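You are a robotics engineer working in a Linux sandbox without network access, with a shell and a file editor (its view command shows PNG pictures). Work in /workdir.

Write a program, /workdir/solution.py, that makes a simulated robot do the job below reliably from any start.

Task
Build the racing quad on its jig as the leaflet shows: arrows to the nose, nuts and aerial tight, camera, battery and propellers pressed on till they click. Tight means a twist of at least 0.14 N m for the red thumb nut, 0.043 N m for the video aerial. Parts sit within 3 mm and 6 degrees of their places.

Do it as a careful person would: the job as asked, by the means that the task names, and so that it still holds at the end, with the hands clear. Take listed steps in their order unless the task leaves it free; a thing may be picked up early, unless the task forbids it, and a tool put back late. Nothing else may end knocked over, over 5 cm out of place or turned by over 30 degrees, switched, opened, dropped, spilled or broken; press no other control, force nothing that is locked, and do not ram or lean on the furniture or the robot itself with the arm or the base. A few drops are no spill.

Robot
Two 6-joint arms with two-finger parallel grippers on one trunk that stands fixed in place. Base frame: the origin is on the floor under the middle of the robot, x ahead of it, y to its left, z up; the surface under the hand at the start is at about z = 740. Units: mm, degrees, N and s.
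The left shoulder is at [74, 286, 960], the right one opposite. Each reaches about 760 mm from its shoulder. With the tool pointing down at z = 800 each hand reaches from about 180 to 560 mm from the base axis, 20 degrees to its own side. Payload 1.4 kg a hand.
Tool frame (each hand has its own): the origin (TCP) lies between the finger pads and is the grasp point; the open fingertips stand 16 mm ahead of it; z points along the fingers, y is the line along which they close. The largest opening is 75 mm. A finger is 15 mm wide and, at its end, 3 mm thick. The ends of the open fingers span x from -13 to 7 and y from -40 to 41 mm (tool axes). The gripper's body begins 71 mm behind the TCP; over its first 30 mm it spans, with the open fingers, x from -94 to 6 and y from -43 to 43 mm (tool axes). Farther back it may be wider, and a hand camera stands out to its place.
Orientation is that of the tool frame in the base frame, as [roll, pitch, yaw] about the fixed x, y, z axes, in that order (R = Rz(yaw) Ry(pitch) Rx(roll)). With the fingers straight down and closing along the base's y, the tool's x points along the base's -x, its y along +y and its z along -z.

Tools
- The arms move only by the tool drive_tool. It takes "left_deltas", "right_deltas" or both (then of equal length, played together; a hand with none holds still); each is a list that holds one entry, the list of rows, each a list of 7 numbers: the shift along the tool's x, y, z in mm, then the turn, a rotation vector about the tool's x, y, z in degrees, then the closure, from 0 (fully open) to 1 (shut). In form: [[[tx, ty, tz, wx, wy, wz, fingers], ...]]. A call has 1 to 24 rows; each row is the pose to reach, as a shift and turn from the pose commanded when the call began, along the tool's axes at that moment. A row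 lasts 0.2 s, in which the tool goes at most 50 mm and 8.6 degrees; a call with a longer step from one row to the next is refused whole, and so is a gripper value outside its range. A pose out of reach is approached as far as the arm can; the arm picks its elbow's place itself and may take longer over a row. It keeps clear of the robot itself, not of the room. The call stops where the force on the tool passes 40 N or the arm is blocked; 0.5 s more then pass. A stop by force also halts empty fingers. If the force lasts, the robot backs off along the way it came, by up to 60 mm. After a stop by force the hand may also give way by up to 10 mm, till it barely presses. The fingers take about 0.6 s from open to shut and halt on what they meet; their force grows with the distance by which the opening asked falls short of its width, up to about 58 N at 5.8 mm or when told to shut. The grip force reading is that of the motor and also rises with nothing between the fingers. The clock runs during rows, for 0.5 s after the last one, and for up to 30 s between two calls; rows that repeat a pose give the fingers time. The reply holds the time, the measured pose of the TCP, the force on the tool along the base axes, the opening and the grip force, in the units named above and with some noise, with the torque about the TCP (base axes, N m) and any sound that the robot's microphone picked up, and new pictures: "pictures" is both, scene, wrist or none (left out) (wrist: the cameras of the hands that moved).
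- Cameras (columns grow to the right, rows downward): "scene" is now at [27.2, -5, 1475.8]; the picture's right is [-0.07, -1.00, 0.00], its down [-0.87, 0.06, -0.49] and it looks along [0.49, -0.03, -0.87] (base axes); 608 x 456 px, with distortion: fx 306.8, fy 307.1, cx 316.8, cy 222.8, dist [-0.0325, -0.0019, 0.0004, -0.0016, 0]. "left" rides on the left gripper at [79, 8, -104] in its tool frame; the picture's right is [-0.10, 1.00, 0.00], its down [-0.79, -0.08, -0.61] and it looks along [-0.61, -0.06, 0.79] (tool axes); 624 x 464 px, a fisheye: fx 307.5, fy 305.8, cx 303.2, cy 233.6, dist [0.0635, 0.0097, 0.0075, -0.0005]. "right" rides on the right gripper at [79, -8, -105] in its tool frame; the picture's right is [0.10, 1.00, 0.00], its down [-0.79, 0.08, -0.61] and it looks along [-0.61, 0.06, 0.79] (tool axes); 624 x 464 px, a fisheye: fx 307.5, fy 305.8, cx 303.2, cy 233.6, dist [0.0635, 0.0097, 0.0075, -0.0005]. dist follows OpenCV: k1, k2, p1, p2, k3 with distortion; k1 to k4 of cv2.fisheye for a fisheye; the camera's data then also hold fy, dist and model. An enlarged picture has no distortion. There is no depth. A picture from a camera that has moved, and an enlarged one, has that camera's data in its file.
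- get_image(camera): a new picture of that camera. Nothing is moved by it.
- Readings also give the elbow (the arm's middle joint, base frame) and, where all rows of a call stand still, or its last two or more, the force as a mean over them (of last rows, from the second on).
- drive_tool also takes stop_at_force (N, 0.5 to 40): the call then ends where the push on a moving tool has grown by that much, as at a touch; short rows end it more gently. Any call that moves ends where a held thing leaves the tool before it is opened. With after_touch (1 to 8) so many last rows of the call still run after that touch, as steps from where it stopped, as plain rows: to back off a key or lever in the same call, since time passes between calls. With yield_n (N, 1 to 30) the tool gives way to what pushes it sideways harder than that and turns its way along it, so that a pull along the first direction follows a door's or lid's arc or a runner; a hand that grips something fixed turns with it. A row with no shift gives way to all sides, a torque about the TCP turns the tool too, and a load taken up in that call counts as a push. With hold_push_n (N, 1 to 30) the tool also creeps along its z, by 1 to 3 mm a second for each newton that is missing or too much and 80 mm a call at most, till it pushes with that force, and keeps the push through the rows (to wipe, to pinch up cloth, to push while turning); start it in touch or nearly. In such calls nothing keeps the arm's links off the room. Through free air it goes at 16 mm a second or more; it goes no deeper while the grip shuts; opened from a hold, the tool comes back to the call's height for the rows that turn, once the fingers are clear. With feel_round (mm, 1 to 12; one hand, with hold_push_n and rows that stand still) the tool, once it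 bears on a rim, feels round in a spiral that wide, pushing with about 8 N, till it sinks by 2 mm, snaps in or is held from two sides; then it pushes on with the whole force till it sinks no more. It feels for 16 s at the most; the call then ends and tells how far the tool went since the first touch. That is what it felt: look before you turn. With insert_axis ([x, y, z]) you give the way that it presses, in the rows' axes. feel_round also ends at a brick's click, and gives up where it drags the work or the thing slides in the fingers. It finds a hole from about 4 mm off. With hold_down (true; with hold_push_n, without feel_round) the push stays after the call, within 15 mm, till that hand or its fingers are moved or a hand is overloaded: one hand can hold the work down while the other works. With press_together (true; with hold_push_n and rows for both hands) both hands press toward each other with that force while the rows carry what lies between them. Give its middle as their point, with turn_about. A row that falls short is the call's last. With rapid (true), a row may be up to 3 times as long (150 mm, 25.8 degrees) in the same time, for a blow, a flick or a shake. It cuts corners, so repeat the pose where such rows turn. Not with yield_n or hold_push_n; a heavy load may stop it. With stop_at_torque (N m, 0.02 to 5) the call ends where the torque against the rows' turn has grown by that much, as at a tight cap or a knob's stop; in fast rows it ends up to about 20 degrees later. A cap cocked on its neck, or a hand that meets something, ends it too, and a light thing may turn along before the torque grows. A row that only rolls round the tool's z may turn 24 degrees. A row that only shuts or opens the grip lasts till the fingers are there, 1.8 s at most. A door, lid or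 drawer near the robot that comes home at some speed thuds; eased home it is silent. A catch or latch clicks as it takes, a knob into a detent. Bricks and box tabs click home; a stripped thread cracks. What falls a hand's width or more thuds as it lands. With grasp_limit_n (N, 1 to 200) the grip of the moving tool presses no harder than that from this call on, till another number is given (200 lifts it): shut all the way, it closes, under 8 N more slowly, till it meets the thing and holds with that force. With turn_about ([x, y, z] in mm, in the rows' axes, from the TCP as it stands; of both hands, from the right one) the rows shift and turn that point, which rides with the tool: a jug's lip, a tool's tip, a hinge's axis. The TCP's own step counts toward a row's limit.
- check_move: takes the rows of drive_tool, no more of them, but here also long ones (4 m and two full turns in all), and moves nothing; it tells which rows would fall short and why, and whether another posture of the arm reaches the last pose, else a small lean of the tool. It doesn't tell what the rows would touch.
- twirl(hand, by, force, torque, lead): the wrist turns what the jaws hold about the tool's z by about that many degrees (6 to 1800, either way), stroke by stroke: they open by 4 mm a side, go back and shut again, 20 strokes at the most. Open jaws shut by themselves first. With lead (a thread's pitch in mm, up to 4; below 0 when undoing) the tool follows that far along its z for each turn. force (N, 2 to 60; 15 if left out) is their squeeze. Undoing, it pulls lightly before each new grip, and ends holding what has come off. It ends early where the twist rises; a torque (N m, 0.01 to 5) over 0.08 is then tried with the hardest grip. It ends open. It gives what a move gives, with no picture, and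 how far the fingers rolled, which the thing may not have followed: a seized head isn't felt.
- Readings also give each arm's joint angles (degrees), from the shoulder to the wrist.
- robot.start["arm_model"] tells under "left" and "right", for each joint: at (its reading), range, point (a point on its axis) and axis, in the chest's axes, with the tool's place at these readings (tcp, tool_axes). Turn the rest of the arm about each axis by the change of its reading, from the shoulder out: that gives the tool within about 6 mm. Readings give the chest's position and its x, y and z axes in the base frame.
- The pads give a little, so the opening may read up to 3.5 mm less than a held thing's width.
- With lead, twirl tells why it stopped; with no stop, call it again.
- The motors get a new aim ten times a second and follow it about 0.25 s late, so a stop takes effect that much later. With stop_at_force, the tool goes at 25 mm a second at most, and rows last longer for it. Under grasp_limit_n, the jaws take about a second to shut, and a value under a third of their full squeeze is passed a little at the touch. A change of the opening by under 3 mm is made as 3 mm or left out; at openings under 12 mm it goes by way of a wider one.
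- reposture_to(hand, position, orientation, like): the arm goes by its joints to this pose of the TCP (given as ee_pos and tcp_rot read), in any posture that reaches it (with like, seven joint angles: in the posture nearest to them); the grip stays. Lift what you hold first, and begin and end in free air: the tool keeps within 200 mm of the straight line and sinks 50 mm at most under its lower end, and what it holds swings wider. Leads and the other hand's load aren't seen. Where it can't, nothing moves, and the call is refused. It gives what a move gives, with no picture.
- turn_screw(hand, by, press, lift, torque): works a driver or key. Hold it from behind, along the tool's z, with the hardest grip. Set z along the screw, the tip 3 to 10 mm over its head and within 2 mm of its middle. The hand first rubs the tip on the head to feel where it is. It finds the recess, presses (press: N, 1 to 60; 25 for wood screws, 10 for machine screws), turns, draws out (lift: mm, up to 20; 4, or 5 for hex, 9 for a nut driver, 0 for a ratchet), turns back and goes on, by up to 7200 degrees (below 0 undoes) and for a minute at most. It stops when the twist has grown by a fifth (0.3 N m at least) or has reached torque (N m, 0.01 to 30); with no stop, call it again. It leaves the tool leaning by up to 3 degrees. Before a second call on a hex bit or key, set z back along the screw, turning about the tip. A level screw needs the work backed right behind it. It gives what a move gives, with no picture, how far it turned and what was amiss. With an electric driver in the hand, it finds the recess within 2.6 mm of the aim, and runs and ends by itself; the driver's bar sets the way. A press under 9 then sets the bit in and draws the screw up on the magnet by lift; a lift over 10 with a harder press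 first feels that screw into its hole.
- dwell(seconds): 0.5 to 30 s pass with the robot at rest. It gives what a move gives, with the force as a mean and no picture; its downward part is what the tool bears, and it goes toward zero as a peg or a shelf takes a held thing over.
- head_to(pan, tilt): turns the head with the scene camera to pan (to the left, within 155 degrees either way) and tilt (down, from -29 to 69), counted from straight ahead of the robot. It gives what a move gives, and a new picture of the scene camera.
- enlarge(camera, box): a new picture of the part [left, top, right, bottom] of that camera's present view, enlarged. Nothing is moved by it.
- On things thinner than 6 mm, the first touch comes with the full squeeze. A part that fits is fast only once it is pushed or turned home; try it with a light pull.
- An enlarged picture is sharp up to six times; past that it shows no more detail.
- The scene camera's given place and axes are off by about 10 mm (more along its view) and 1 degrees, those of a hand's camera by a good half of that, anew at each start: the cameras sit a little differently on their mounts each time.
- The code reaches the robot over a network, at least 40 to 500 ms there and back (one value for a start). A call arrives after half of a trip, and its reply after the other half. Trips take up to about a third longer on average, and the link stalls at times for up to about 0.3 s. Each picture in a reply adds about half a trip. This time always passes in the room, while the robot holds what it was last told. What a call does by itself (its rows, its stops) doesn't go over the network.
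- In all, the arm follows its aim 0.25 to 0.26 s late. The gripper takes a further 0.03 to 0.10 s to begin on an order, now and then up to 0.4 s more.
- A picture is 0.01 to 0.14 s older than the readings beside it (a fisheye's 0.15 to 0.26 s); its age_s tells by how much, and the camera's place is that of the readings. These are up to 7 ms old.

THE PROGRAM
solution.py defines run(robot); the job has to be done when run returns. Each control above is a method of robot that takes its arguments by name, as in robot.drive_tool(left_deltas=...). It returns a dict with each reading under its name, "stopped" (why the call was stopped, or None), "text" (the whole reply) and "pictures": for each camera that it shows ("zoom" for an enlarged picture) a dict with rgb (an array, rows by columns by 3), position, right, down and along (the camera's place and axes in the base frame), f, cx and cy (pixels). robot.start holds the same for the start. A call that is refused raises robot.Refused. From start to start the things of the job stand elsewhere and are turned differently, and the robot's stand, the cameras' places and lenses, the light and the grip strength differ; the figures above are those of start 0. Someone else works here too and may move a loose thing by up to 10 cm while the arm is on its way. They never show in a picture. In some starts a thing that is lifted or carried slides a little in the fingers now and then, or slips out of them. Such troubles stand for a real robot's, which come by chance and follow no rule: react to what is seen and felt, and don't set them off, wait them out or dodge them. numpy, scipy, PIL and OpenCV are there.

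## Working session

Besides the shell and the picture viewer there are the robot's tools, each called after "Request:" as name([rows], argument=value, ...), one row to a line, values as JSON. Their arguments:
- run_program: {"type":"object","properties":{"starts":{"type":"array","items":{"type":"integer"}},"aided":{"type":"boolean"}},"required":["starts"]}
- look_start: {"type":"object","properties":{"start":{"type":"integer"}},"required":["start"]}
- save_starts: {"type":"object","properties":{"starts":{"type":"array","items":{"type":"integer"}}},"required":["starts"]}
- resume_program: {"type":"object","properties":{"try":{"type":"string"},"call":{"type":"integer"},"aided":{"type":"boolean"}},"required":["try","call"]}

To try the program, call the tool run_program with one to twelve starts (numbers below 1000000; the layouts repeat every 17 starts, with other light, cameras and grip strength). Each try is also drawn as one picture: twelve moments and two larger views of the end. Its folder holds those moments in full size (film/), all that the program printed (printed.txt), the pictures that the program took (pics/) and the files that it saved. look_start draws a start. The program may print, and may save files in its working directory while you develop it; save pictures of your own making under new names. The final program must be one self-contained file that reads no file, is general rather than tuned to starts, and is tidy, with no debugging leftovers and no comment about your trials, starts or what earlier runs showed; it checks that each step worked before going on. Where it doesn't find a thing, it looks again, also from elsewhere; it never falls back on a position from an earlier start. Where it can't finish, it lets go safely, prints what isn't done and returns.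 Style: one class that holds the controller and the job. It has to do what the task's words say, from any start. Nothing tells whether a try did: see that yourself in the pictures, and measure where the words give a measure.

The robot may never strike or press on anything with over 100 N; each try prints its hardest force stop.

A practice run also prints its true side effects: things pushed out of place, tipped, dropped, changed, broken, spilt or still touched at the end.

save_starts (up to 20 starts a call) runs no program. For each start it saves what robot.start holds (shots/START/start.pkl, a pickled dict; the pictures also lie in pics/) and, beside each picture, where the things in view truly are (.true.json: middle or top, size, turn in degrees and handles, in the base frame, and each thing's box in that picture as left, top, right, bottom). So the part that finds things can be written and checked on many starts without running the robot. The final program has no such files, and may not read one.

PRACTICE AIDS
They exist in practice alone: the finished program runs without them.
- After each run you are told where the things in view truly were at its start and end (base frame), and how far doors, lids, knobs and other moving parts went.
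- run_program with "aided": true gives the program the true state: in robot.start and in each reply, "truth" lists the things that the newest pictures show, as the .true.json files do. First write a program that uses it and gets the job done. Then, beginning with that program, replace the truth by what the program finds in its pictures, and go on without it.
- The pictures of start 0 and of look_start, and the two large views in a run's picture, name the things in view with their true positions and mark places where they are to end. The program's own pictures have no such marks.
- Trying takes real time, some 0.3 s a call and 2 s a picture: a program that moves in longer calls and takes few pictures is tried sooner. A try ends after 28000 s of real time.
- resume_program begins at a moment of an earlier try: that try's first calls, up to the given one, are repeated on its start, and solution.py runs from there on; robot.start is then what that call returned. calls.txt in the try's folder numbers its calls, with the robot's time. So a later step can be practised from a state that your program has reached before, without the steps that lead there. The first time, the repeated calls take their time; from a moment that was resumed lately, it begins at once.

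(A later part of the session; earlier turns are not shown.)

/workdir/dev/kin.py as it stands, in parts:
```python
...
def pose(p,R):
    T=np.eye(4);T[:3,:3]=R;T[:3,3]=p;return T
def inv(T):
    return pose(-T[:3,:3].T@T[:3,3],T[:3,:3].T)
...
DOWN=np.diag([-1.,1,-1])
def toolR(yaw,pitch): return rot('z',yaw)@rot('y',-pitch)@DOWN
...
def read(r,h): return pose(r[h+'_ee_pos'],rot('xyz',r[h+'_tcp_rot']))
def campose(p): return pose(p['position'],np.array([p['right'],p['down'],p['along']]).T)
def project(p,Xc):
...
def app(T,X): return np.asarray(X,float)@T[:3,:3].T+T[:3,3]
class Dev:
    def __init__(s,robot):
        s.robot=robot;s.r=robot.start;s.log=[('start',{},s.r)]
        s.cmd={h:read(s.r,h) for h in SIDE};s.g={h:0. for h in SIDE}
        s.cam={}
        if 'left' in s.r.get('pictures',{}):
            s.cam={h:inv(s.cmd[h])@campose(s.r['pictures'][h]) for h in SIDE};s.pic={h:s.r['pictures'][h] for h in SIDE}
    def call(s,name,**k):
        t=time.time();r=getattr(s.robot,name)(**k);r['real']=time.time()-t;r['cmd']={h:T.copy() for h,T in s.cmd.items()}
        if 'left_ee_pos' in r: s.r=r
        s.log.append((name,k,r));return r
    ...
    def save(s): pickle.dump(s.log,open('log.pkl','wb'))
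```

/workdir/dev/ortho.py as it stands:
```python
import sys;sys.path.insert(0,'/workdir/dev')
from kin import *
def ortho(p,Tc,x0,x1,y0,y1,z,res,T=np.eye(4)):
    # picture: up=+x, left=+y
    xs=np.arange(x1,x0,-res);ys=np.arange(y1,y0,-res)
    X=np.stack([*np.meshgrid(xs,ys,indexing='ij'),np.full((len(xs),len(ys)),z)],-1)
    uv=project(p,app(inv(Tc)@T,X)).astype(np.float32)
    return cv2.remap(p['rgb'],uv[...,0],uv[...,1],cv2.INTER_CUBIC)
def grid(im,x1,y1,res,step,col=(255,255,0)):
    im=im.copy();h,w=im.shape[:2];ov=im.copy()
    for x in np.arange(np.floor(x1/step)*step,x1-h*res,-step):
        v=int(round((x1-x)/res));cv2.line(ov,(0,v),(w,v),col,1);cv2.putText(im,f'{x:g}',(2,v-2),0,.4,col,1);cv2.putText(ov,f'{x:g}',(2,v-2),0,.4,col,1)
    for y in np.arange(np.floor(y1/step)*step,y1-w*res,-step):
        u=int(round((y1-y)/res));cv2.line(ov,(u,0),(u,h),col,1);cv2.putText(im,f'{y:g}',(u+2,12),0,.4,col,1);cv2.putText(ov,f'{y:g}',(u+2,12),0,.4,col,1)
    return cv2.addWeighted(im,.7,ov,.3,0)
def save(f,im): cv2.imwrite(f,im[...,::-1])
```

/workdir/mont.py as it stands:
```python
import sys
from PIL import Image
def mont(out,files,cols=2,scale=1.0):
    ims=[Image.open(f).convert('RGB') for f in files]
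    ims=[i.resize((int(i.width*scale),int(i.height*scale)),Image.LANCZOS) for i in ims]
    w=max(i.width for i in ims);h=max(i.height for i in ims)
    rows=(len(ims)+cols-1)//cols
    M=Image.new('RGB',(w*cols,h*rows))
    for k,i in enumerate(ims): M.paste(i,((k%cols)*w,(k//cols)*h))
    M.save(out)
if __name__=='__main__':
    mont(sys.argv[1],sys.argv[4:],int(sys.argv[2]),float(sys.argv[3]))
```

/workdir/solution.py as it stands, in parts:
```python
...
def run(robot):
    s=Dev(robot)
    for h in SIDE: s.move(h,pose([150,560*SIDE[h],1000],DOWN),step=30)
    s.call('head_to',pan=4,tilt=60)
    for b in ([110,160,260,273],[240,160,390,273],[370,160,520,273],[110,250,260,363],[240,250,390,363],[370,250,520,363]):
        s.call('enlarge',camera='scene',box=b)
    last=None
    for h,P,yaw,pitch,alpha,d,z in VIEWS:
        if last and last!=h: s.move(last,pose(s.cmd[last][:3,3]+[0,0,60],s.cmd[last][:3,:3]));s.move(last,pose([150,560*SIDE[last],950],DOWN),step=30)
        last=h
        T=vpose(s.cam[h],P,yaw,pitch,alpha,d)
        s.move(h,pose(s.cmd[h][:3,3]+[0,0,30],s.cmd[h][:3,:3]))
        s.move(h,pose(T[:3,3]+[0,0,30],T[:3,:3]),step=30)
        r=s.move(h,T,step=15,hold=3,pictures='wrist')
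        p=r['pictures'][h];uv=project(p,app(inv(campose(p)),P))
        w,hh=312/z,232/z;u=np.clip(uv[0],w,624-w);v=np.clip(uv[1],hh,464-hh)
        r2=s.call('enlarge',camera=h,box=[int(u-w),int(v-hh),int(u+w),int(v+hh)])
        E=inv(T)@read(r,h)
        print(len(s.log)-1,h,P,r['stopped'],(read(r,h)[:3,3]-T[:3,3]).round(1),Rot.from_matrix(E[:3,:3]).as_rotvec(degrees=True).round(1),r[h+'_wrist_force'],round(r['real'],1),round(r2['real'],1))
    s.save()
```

View /workdir/v/a.png

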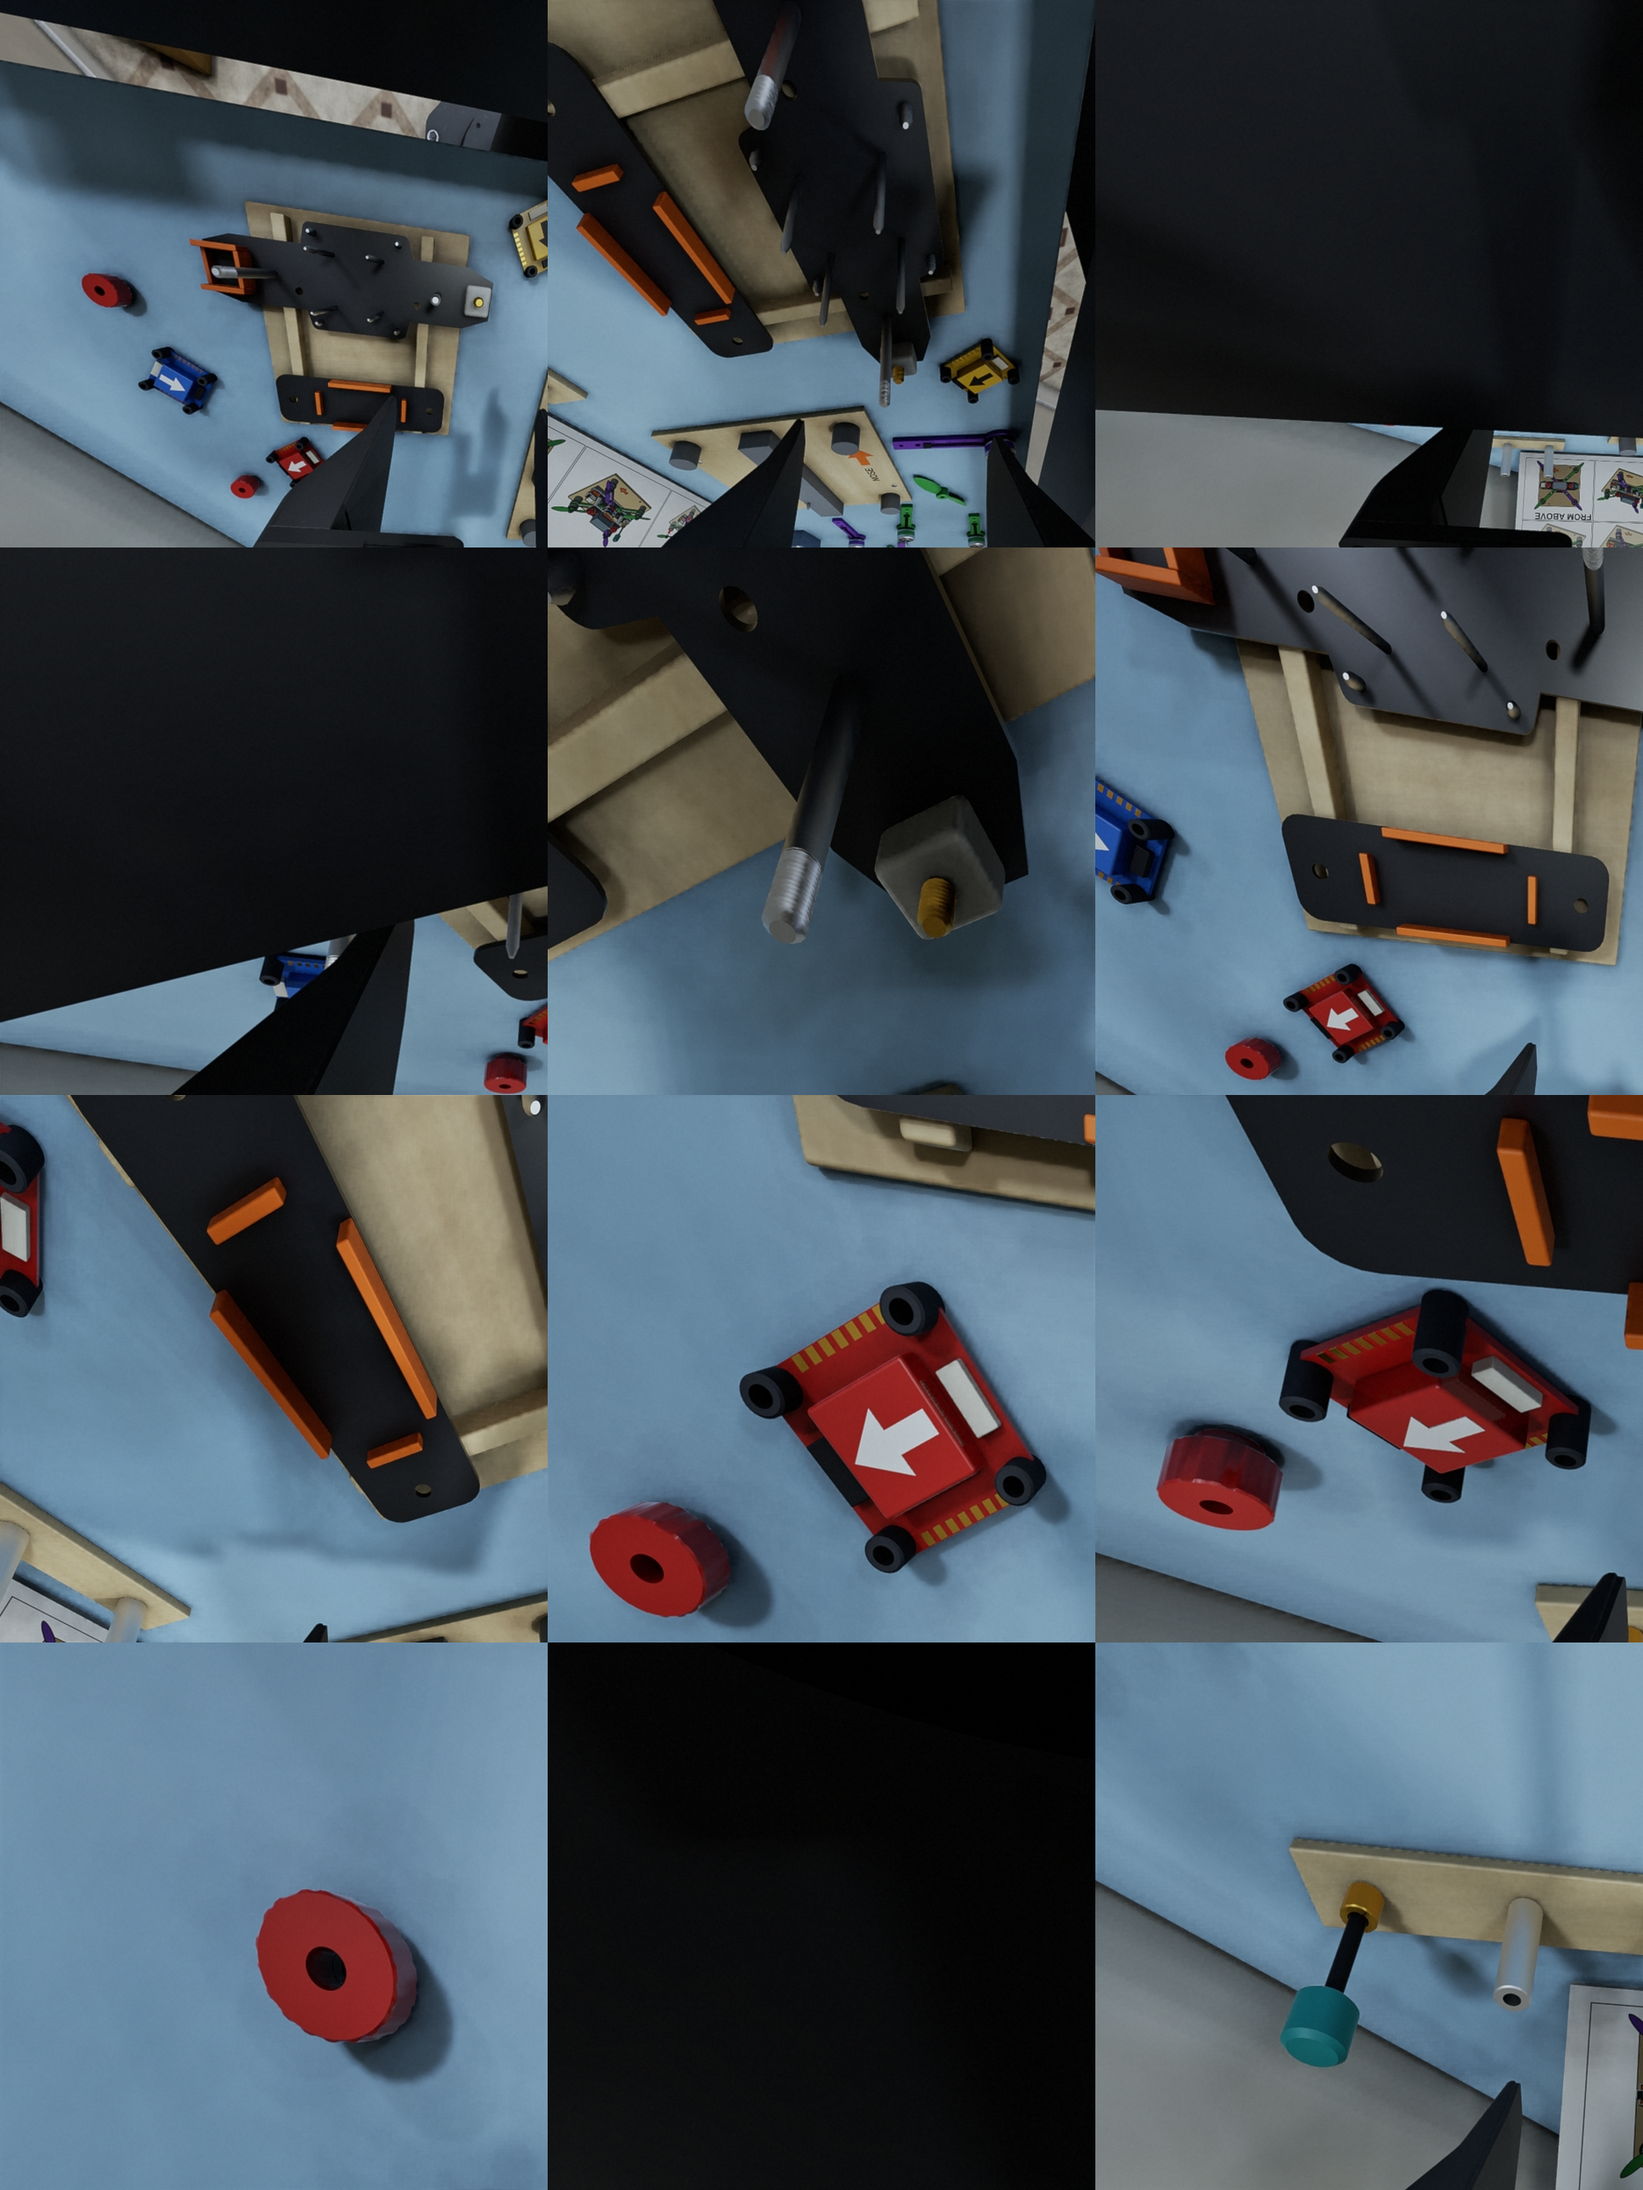

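View /workdir/v/b.png

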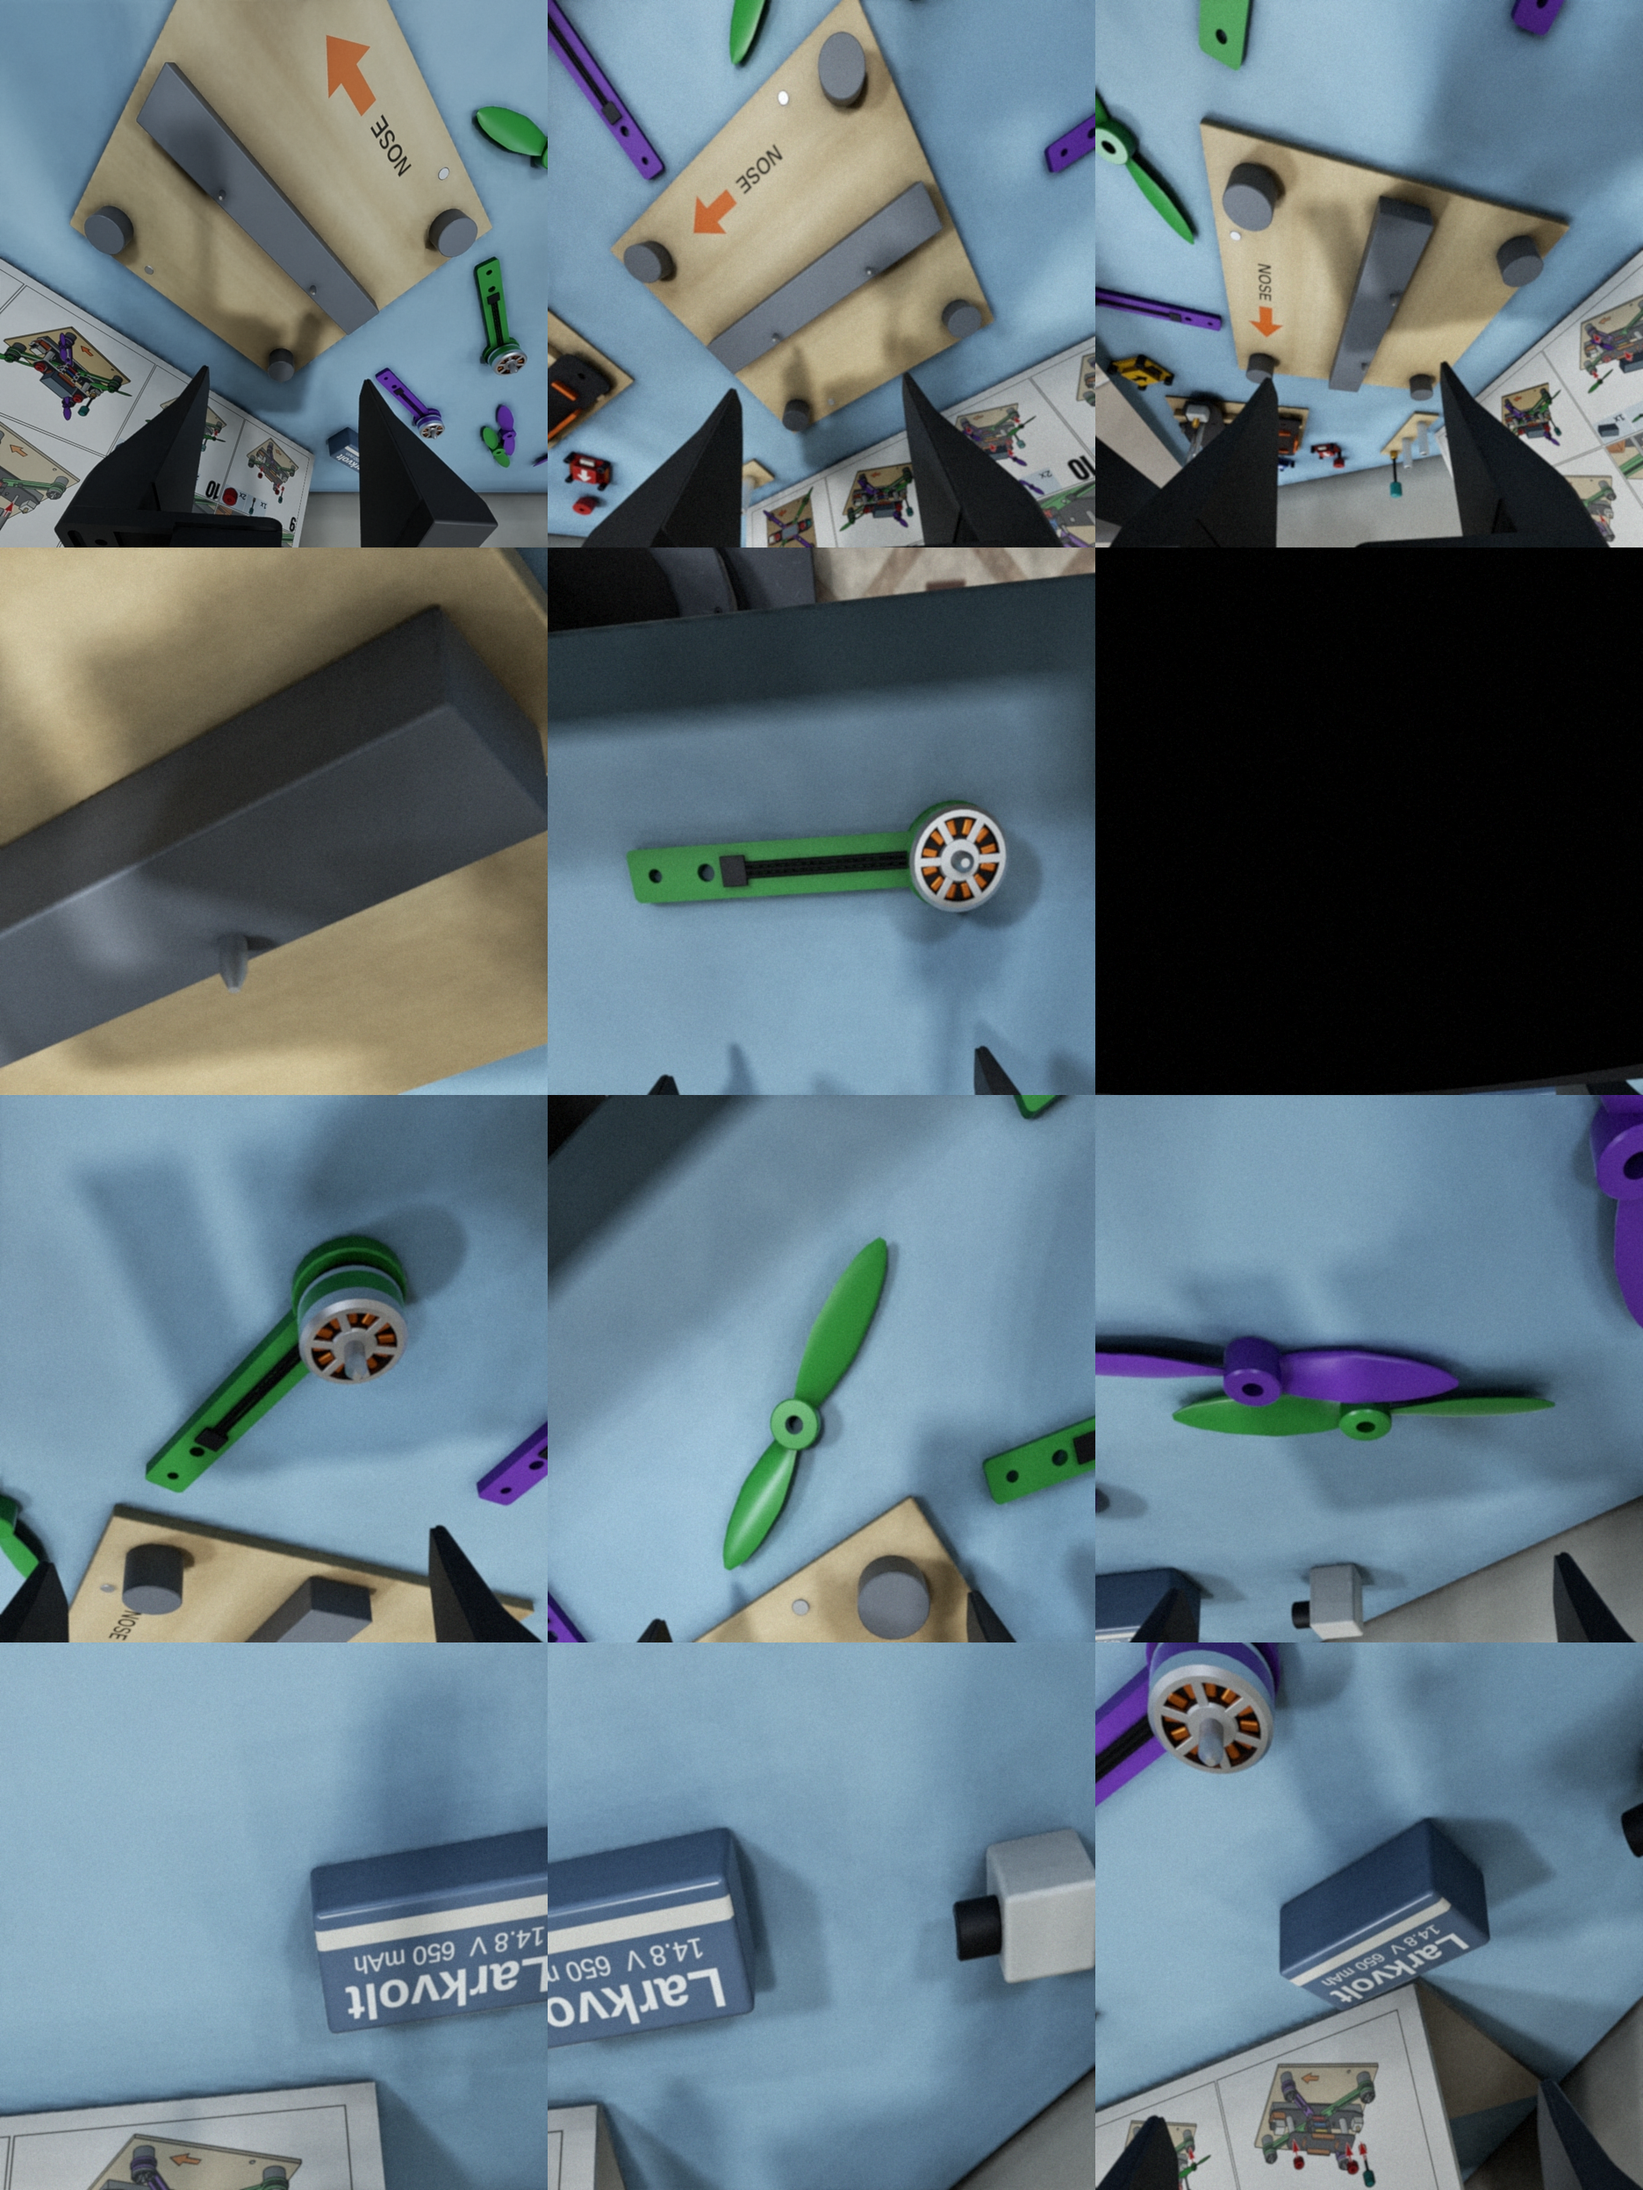

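```bash
cd /workdir; cat >> dev/kin.py <<'EOF'
    def rows(s,h,D,step=45,n=1,hold=0):
        w=Rot.from_matrix(D[:3,:3]).as_rotvec(degrees=True);d=D[:3,3]
        m=min(24-hold,max(n,int(max(np.linalg.norm(d)/step,np.linalg.norm(w)/8))+1))
        return [[[float(x) for x in (*(d*min(i,m)/m),*(w*min(i,m)/m),s.g[h])] for i in range(1,m+1+hold)]]
    def go(s,h,T,g=None,step=40,n=1,hold=0,it=1,**k):
        if g is not None: s.g[h]=g
        for i in range(it):
            r=s.call('drive_tool',**{h+'_deltas':s.rows(h,inv(read(s.r,h))@T,step,n if i==0 else 1,hold)},**(k if i==it-1 else {}))
        return r
    def shift(s,h,d,w=(0,0,0),n=1,hold=0,g=None,**k):
        if g is not None: s.g[h]=g
        R=read(s.r,h)[:3,:3]
        D=pose(R.T@np.array(d,float),Rot.from_rotvec(R.T@np.array(w,float),degrees=True).as_matrix())
        return s.call('drive_tool',**{h+'_deltas':s.rows(h,D,45,n,hold)},**k)
def extra(r):
    std=lambda l: l.split(':')[0].split('_')[0] in('time','left','right','chest position','chest axes','head pan, tilt','stops so far') or 'joints allow' in l
    return [l for l in r['text'].split('\n') if not std(l)]
EOF
cat > dev/e2.py <<'EOF'
def run(robot):
    np.set_printoptions(precision=1,suppress=True,linewidth=200)
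    s=Dev(robot)
    s.go('right',pose([290,-330,960],DOWN),step=30)
    s.go('left',pose([300,100,950],toolR(-45,30)),step=30)
    s.go('left',pose([300,20,950],toolR(-90,60)),step=30,it=2)
    s.call('head_to',pan=-10,tilt=60)
    for yaw,g,dz in ((0,0,0),(0,1,0),(-60,0,0),(100,0,0),(100,.7,0)):
        s.go('right',pose([300,-190 if yaw<50 else -230,880+dz],toolR(yaw,0)),g=g,it=2,hold=2,pictures='scene')
        r=s.call('get_image',camera='left');p=r['pictures']['left']
        uv=project(p,app(inv(campose(p)),read(s.r,'right')[:3,3]+[0,0,30]))
        s.call('enlarge',camera='left',box=[int(uv[0]-90),int(max(0,uv[1]-90)),int(uv[0]+90),int(max(0,uv[1]-90))+180])
        print(len(s.log),extra(s.r),uv)
        if g: s.call('enlarge',camera='right',box=[223,150,383,310])
    s.go('right',pose([290,-330,960],DOWN),g=0,step=30)
    s.go('left',pose([350,100,930],toolR(-30,20)),step=30)
    h='left'
    T=pose([500,35,830],toolR(-30,20))
    s.go(h,T,step=20,hold=2,pictures='wrist')
    for i in range(4):
        print('err',read(s.r,h)[:3,3]-T[:3,3],Rot.from_matrix(read(s.r,h)[:3,:3]@T[:3,:3].T).as_rotvec(degrees=True));s.go(h,T)
    for ax in range(3):
        for d in (1,1,1,1,1,-1,-1,-1,-1,-1,-1,-1,-1):
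            p0=read(s.r,h);v=np.zeros(3);v[ax]=d
            s.shift(h,v,**({'pictures':'wrist'} if 1 else {}))
            print(len(s.log)-1,v,read(s.r,h)[:3,3]-p0[:3,3],Rot.from_matrix(read(s.r,h)[:3,:3]@p0[:3,:3].T).as_rotvec(degrees=True).round(2).tolist(),s.r[h+'_wrist_force'],s.r['time'])
    s.go(h,pose([480,35,800],toolR(-30,20)),g=1,hold=3,it=2)
    def rep(t): print(t,read(s.r,h)[:3,3],s.r[h+'_wrist_force'],s.r[h+'_ft_torque'],s.r['time'],extra(s.r))
    rep('above')
    s.shift(h,[0,0,-50],n=16,stop_at_force=3);rep('touch3')
    for i in range(6): s.shift(h,[0,0,-2],hold=2);rep('down2')
    for i in range(8): s.shift(h,[0,0,2],hold=2);rep('up2')
    s.shift(h,[0,0,10]);rep('up')
    ax=list(map(float,read(s.r,h)[:3,:3].T@[0,0,-1]))
    s.shift(h,[0,0,0],hold=10,hold_push_n=5,insert_axis=ax);rep('push5')
    s.shift(h,[0,0,0],hold=10,hold_push_n=15,insert_axis=ax);rep('push15')
    s.shift(h,[0,0,0],hold=2);rep('still')
    s.shift(h,[0,0,40],n=3);rep('up')
    rows=[[0,0,-20,0,0,0,1],[150,0,-20,0,0,0,1],[250,0,-20,0,0,0,1],[350,0,-20,0,0,0,1],[0,0,0,0,0,0,1],[-300,0,0,0,0,0,1]]
    r=s.call('check_move',left_deltas=[rows]);print(r)
    s.save()
EOF
cat dev/kin.py dev/e2.py > solution.py
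```

```text
(no output)
```

Request:
run_program(starts=[10])

```text
start 10: the program ran to its end; ended at 103 s after 96 calls; force stops 0; side effects: none; picture: runs/006_start10/film.png
truly, at the start (base frame, mm): bottom plate middle [379.0, 32.0, 772.0], turned 51.0 degrees; green motor arm middle [356.0, 109.0, 755.0], turned -143.0 degrees; green motor arm middle [502.0, 226.0, 755.0], turned 94.0 degrees; purple motor arm middle [380.0, 224.0, 755.0], turned 120.0 degrees; purple motor arm middle [538.0, 221.0, 755.0], turned 91.0 degrees; red speed controller board middle [549.0, -117.0, 746.0], turned -95.0 degrees; blue flight controller board middle [350.0, -91.0, 746.0], turned 83.0 degrees; yellow video transmitter board middle [568.0, -352.0, 746.0], turned 0.0 degrees; top plate middle [468.0, -205.0, 759.0], turned -90.0 degrees; spacer sleeve middle [635.0, -135.0, 767.0], turned -90.0 degrees; spacer sleeve middle [635.0, -190.0, 767.0], turned -90.0 degrees; green push-on propeller middle [522.0, 361.0, 745.0], turned -98.0 degrees; green push-on propeller middle [407.0, 415.0, 745.0], turned -75.0 degrees; purple push-on propeller middle [489.0, 396.0, 745.0], turned -88.0 degrees; purple push-on propeller middle [404.0, 325.0, 745.0], turned -73.0 degrees; red thumb nut middle [395.0, -364.0, 747.0], turned 179.0 degrees
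truly, at the end (base frame, mm): bottom plate middle [379.0, 32.0, 772.0], turned 51.0 degrees; green motor arm middle [356.0, 109.0, 755.0], turned -143.0 degrees; green motor arm middle [502.0, 226.0, 755.0], turned 94.0 degrees; purple motor arm middle [380.0, 224.0, 755.0], turned 120.0 degrees; purple motor arm middle [538.0, 221.0, 755.0], turned 91.0 degrees; red speed controller board middle [549.0, -117.0, 746.0], turned -95.0 degrees; blue flight controller board middle [350.0, -91.0, 746.0], turned 83.0 degrees; yellow video transmitter board middle [568.0, -352.0, 746.0], turned 0.0 degrees; top plate middle [468.0, -205.0, 759.0], turned -90.0 degrees; spacer sleeve middle [635.0, -135.0, 767.0], turned -90.0 degrees; spacer sleeve middle [635.0, -190.0, 767.0], turned -90.0 degrees; green push-on propeller middle [522.0, 361.0, 745.0], turned -98.0 degrees; green push-on propeller middle [407.0, 415.0, 745.0], turned -75.0 degrees; purple push-on propeller middle [489.0, 396.0, 745.0], turned -88.0 degrees; purple push-on propeller middle [404.0, 325.0, 745.0], turned -73.0 degrees; red thumb nut middle [395.0, -364.0, 747.0], turned 179.0 degrees
] [-1.4, 0.6, 0.9] 71.6
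73 [ 0.  0. -1.] [ 0.5 -0.4  0.3] [-0.1, -0.17, -0.0] [1.1, 0.8, 0.7] 72.4
above [481.8  33.2 805.4] [1.6, -0.3, 0.0] [-0.01, 0.0, 0.0] 75.2 []
touch3 [482.9  32.5 796.4] [0.2, -0.9, 0.0] [-0.02, 0.02, -0.01] 77.0 ["stopped in row 6 (left hand): the force on the tool changed by as much as was asked; the commanded pose now lies on the row's line, as far along as the tool got"]
down2 [483.   32.8 795.5] [0.6, -0.4, -0.2] [0.03, -0.04, -0.03] 78.2 []
down2 [483.3  32.7 794.9] [-0.5, 0.3, 0.1] [0.0, 0.02, 0.0] 79.4 []
down2 [483.7  32.3 794.7] [-0.7, 0.5, 0.0] [0.01, 0.0, -0.01] 80.6 []
down2 [483.8  32.  792.7] [0.0, 1.2, 0.8] [-0.03, 0.03, 0.04] 81.8 []
down2 [483.6  32.1 791.6] [-0.7, -1.2, 0.6] [0.01, -0.01, -0.02] 83.0 []
down2 [483.7  32.9 788.7] [0.1, 0.4, 1.0] [0.0, 0.03, -0.02] 84.2 []
up2 [483.5  32.6 788.8] [-0.9, 0.5, 0.0] [0.0, -0.02, -0.01] 85.4 []
up2 [483.7  33.  789. ] [-0.4, 0.7, 0.2] [-0.07, 0.02, -0.02] 86.6 []
up2 [482.8  33.  789.8] [0.4, -0.4, -0.7] [-0.03, -0.01, -0.02] 87.8 []
up2 [482.2  33.3 790.2] [0.1, -0.2, -0.2] [-0.03, -0.03, 0.01] 89.0 []
up2 [481.7  33.8 790.3] [-0.5, 0.3, -1.0] [0.0, 0.02, -0.02] 90.2 []
up2 [482.   33.8 792.2] [1.3, 0.6, -1.0] [0.0, 0.0, 0.0] 91.4 []
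up2 [481.9  33.4 794. ] [-0.5, 0.6, 0.3] [-0.02, -0.01, 0.02] 92.6 []
up2 [482.1  34.2 795.6] [-0.1, -0.2, -1.4] [-0.02, 0.0, -0.02] 93.7 []
up [481.3  34.4 806.1] [0.1, -0.1, -0.6] [-0.02, -0.03, 0.02] 94.7 []
push5 [483.9  31.4 781.6] [-0.4, 1.0, 0.5] [0.03, 0.06, -0.01] 97.5 []
push15 [484.5  32.3 768.6] [-4.6, 2.1, 12.9] [0.09, 0.1, 0.01] 100.2 []
still [484.4  32.2 768.7] [-4.1, 2.9, 12.9] [0.07, 0.11, 0.02] 101.5 []
up [481.8  34.9 773.5] [3.1, -2.8, -1.3] [-0.04, 0.03, 0.01] 102.6 []
{'stopped': None, 'text': "left hand would fall short: row 3, 4, 5, 6 (row 3: the arm would meet the robot's body; short by 5.0 mm and 0.0 degrees; no clear posture reaches the last pose from here)", 'left hand would fall short': "row 3, 4, 5, 6 (row 3: the arm would meet the robot's body; short by 5.0 mm and 0.0 degrees; no clear posture reaches the last pose from here)", 'pictures': {}, 'real': 0.5944511890411377, 'cmd': {'left': array([[ -1. ,   0. ,   0. , 309.1],
       [  0. ,   1. ,  -0. , 135.2],
       [ -0. ,  -0. ,  -1. , 989.6],
       [  0. ,   0. ,   0. ,   1. ]]), 'right': array([[  -1. ,    0. ,   -0. ,  273.3],
       [   0. ,    1. ,   -0. , -447.5],
       [   0. ,   -0. ,   -1. ,  964.1],
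       [   0. ,    0. ,    0. ,    1. ]])}}
```

```bash
cd /workdir; head -46 runs/006_start10/printed.txt | cut -c1-170; P=runs/006_start10/pics; ls $P | grep -E 'zoom.png' | tr '\n' ' '; python3 mont.py v/a.png 4 0.75 $P/*zoom.png $(ls $P/*scene.png | sed -n 3p)
```

```text
10 [] [311.9 172.1]
14 [] [309.9 169.8]
19 [] [308.8 170.7]
23 [] [310.2 172.9]
27 [] [310.2 172.8]
err [1.8 2.6 1.1] [ 0.1 -0.3  0.4]
err [ 0.5  1.6 -0.4] [0.4 0.3 0.3]
err [-0.6  0.3 -3.1] [0.1 0.3 0. ]
err [1.1 0.  0.5] [-0.1 -0.   0.1]
35 [1. 0. 0.] [0.8 0.4 0.8] [-0.1, -0.17, 0.0] [-0.6, 0.1, 0.3] 40.2
36 [1. 0. 0.] [0.4 0.5 0.1] [-0.0, -0.0, 0.1] [-0.2, 0.1, -0.2] 41.1
37 [1. 0. 0.] [ 2.5 -1.4  3.3] [-0.25, -0.43, 0.0] [-3.0, 1.5, -0.4] 41.9
38 [1. 0. 0.] [0.8 0.8 0.3] [-0.05, -0.09, 0.1] [-4.1, 2.4, -0.1] 42.8
39 [1. 0. 0.] [ 1.5 -1.4  1.4] [-0.1, -0.17, -0.1] [-1.2, 0.7, 0.3] 43.6
40 [-1.  0.  0.] [0.1 0.  0.1] [0.0, 0.0, 0.0] [-0.4, 0.5, -0.1] 44.5
41 [-1.  0.  0.] [-1.3  0.4 -1.5] [0.15, 0.26, 0.0] [0.1, -0.5, -0.1] 45.3
42 [-1.  0.  0.] [-0.1  0.  -0.1] [0.0, 0.0, 0.0] [0.6, -0.4, 0.6] 46.1
43 [-1.  0.  0.] [-2.9  0.7 -3.4] [0.25, 0.43, -0.0] [-0.6, -0.4, 0.3] 47.0
44 [-1.  0.  0.] [-1.7  0.6 -1.3] [0.1, 0.17, -0.1] [1.1, -0.4, -0.4] 47.8
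45 [-1.  0.  0.] [-1.2  0.1  1.2] [0.0, 0.0, 0.0] [1.9, -1.1, 0.4] 48.7
46 [-1.  0.  0.] [ 0.   0.  -0.2] [0.0, 0.0, 0.0] [0.3, -0.8, -0.3] 49.5
47 [-1.  0.  0.] [-1.   0.2 -0.7] [0.0, 0.0, 0.0] [1.1, -0.9, 0.0] 50.4
48 [0. 1. 0.] [0.2 2.  0.1] [-0.0, 0.0, 0.1] [-1.3, 0.6, 0.3] 51.2
49 [0. 1. 0.] [-0.5 -0.7  0. ] [-0.05, -0.09, -0.1] [0.8, -0.9, -0.7] 52.0
50 [0. 1. 0.] [-0.4  0.8  0.4] [0.0, -0.0, 0.1] [1.8, -1.6, -0.8] 52.9
51 [0. 1. 0.] [-0.1  0.8 -0.5] [0.05, 0.09, 0.0] [1.2, -0.6, -0.4] 53.7
52 [0. 1. 0.] [-0.3  0.6  0.3] [-0.0, 0.0, 0.1] [1.7, -1.1, -0.6] 54.5
53 [ 0. -1.  0.] [-0.1 -0.1 -0.2] [0.0, 0.0, 0.0] [0.0, -0.4, -0.1] 55.4
54 [ 0. -1.  0.] [ 0.3 -1.3  0.8] [-0.1, -0.17, -0.1] [-3.1, 1.7, 0.1] 56.2
55 [ 0. -1.  0.] [ 0.  -0.2  0.3] [0.0, -0.0, -0.1] [-0.4, -0.3, 0.5] 57.1
56 [ 0. -1.  0.] [-0.1 -1.   0.6] [-0.05, -0.09, -0.0] [-1.3, 0.6, 0.2] 57.9
57 [ 0. -1.  0.] [ 1.2 -1.8  2.7] [-0.07, -0.31, -0.07] [-4.0, 3.0, -0.3] 58.8
58 [ 0. -1.  0.] [ 0.4 -1.6  1.3] [-0.18, -0.13, -0.03] [-1.1, 1.5, -0.2] 59.7
59 [ 0. -1.  0.] [ 0.1 -1.3  0.7] [-0.08, 0.05, -0.03] [-1.6, 0.3, -0.3] 60.5
60 [ 0. -1.  0.] [-0.2 -1.1  0.6] [-0.05, -0.09, -0.0] [-0.8, 1.1, 0.7] 61.4
61 [0. 0. 1.] [0.9 0.3 0.6] [0.05, 0.09, 0.0] [-3.4, 3.0, 0.6] 62.2
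62 [0. 0. 1.] [-0.3 -0.4  0.3] [0.0, 0.0, 0.0] [-2.7, 1.4, -0.6] 63.0
63 [0. 0. 1.] [-0.2  0.8 -0.1] [0.05, 0.09, -0.0] [-1.0, 0.5, -0.1] 64.0
64 [0. 0. 1.] [-0.7 -0.2  0.1] [0.05, 0.09, 0.0] [-0.9, -0.1, 0.6] 64.8
65 [0. 0. 1.] [ 0.6 -0.3  1.3] [0.0, 0.0, 0.0] [-0.5, 0.2, -0.2] 65.7
66 [ 0.  0. -1.] [-0.1 -0.4 -0.1] [0.0, 0.0, 0.0] [0.6, 0.4, 0.6] 66.5
67 [ 0.  0. -1.] [0.  0.1 0.1] [0.0, 0.0, 0.0] [-0.1, -0.7, 0.1] 67.3
68 [ 0.  0. -1.] [-0.3  0.5 -1. ] [0.05, 0.09, -0.0] [-2.8, 1.7, -0.3] 68.2
69 [ 0.  0. -1.] [ 0.1 -0.1  0.2] [-0.05, -0.09, 0.0] [-1.5, 0.5, -0.1] 69.0
70 [ 0.  0. -1.] [ 0.1 -0.2 -0.6] [0.0, 0.0, 0.0] [-1.2, 0.7, 0.3] 69.9
71 [ 0.  0. -1.] [-0.2 -0.3 -0.9] [0.0, 0.0, 0.0] [0.0, 0.0, 0.5] 70.7
010_zoom.png 014_zoom.png 015_zoom.png 019_zoom.png 024_zoom.png 028_zoom.png 029_zoom.png 
```

View /workdir/v/a.png

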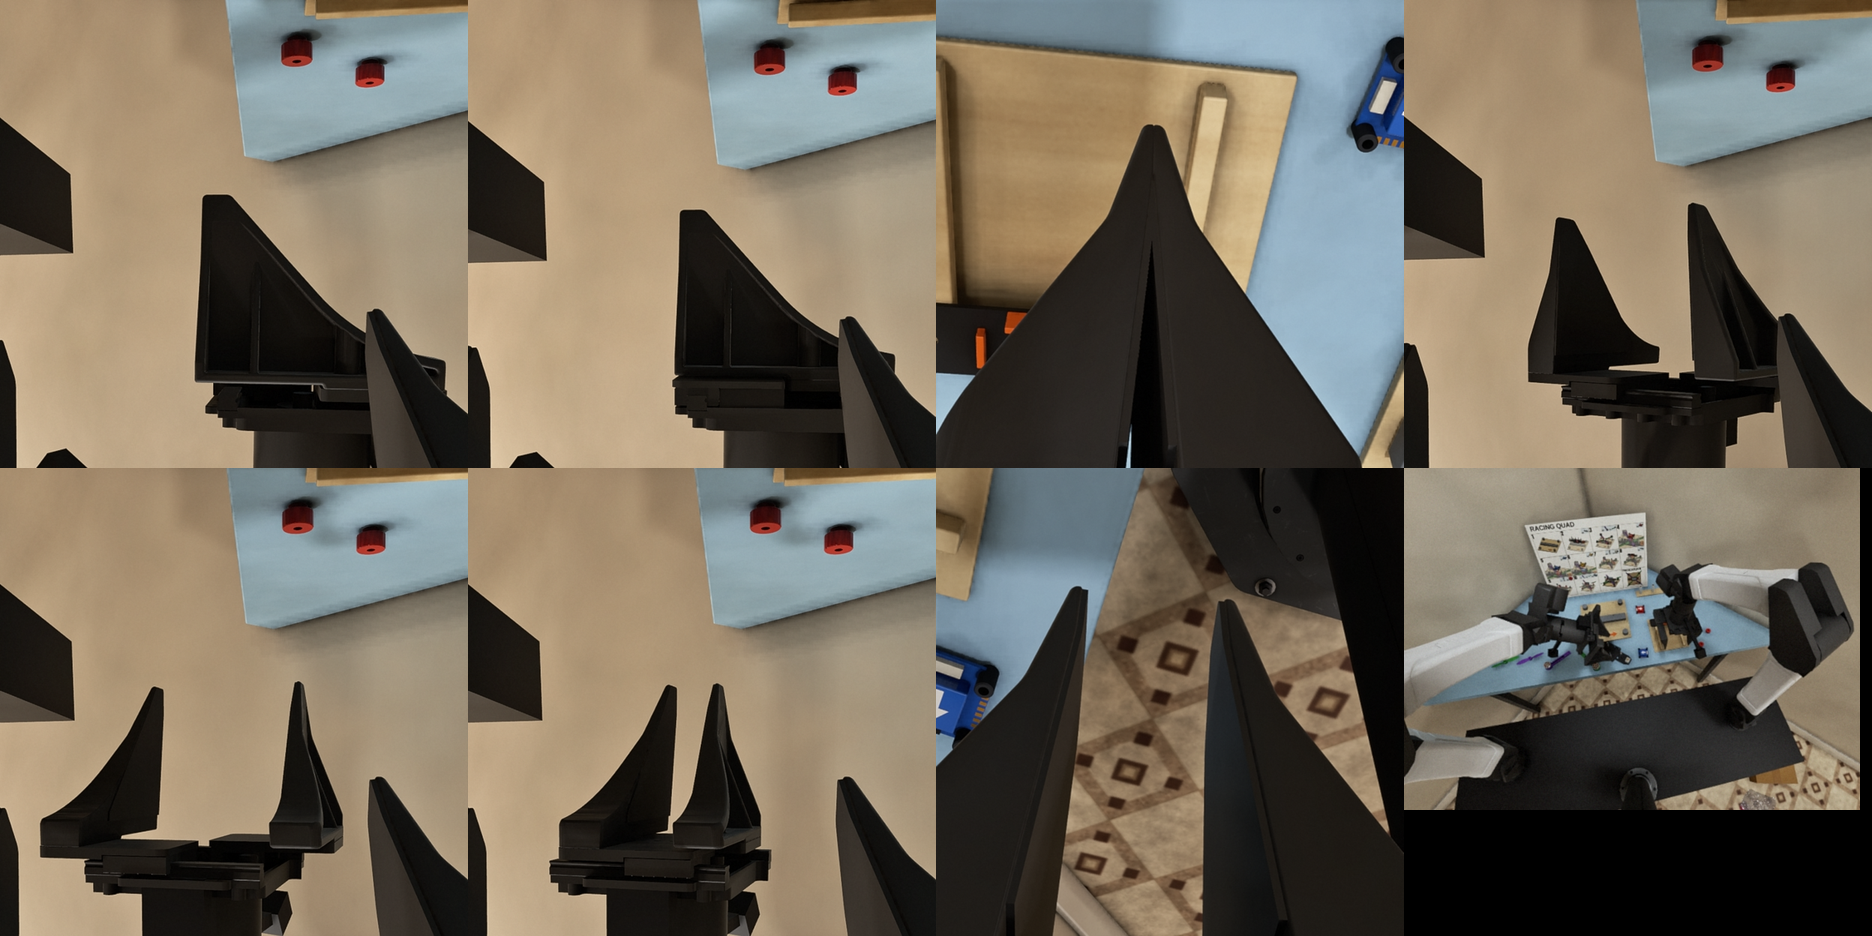

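```bash
cd /workdir
python3 - <<'EOF'
import sys;sys.path.insert(0,'/workdir/dev')
from ortho import *
L=pickle.load(open('/workdir/runs/005_start9/log.pkl','rb'))
for i,(n,k,r) in enumerate(L):
    if n=='enlarge': print(i,end=' ')
L3=pickle.load(open('/workdir/runs/004_start2/log.pkl','rb'))
def o(p,c,hx,hy,z,res):
    im=ortho(p,campose(p),c[0]-hx,c[0]+hx,c[1]-hy,c[1]+hy,z,res);return grid(im,hx,hy,res,10)
a=o(L[13+0][2]['pictures']['zoom'] if L[13][0]=='enlarge' else L[14][2]['pictures']['zoom'],(242,-206),50,110,757,.14)
b=o(L[5][2]['pictures']['zoom'],(379,35),100,110,746,.28)
c=o(L[6][2]['pictures']['zoom'],(400,-205),100,110,757,.28)
save('/workdir/v/a.png',np.vstack([a[:,:1570],np.hstack([b,c])[:,:1570]]))
EOF
```

```text
4 5 6 7 8 9 13 17 21 25 29 33 37 41 45 49 53 57 61 67 71 75 79 83 87 91 95 99 103 107 
```

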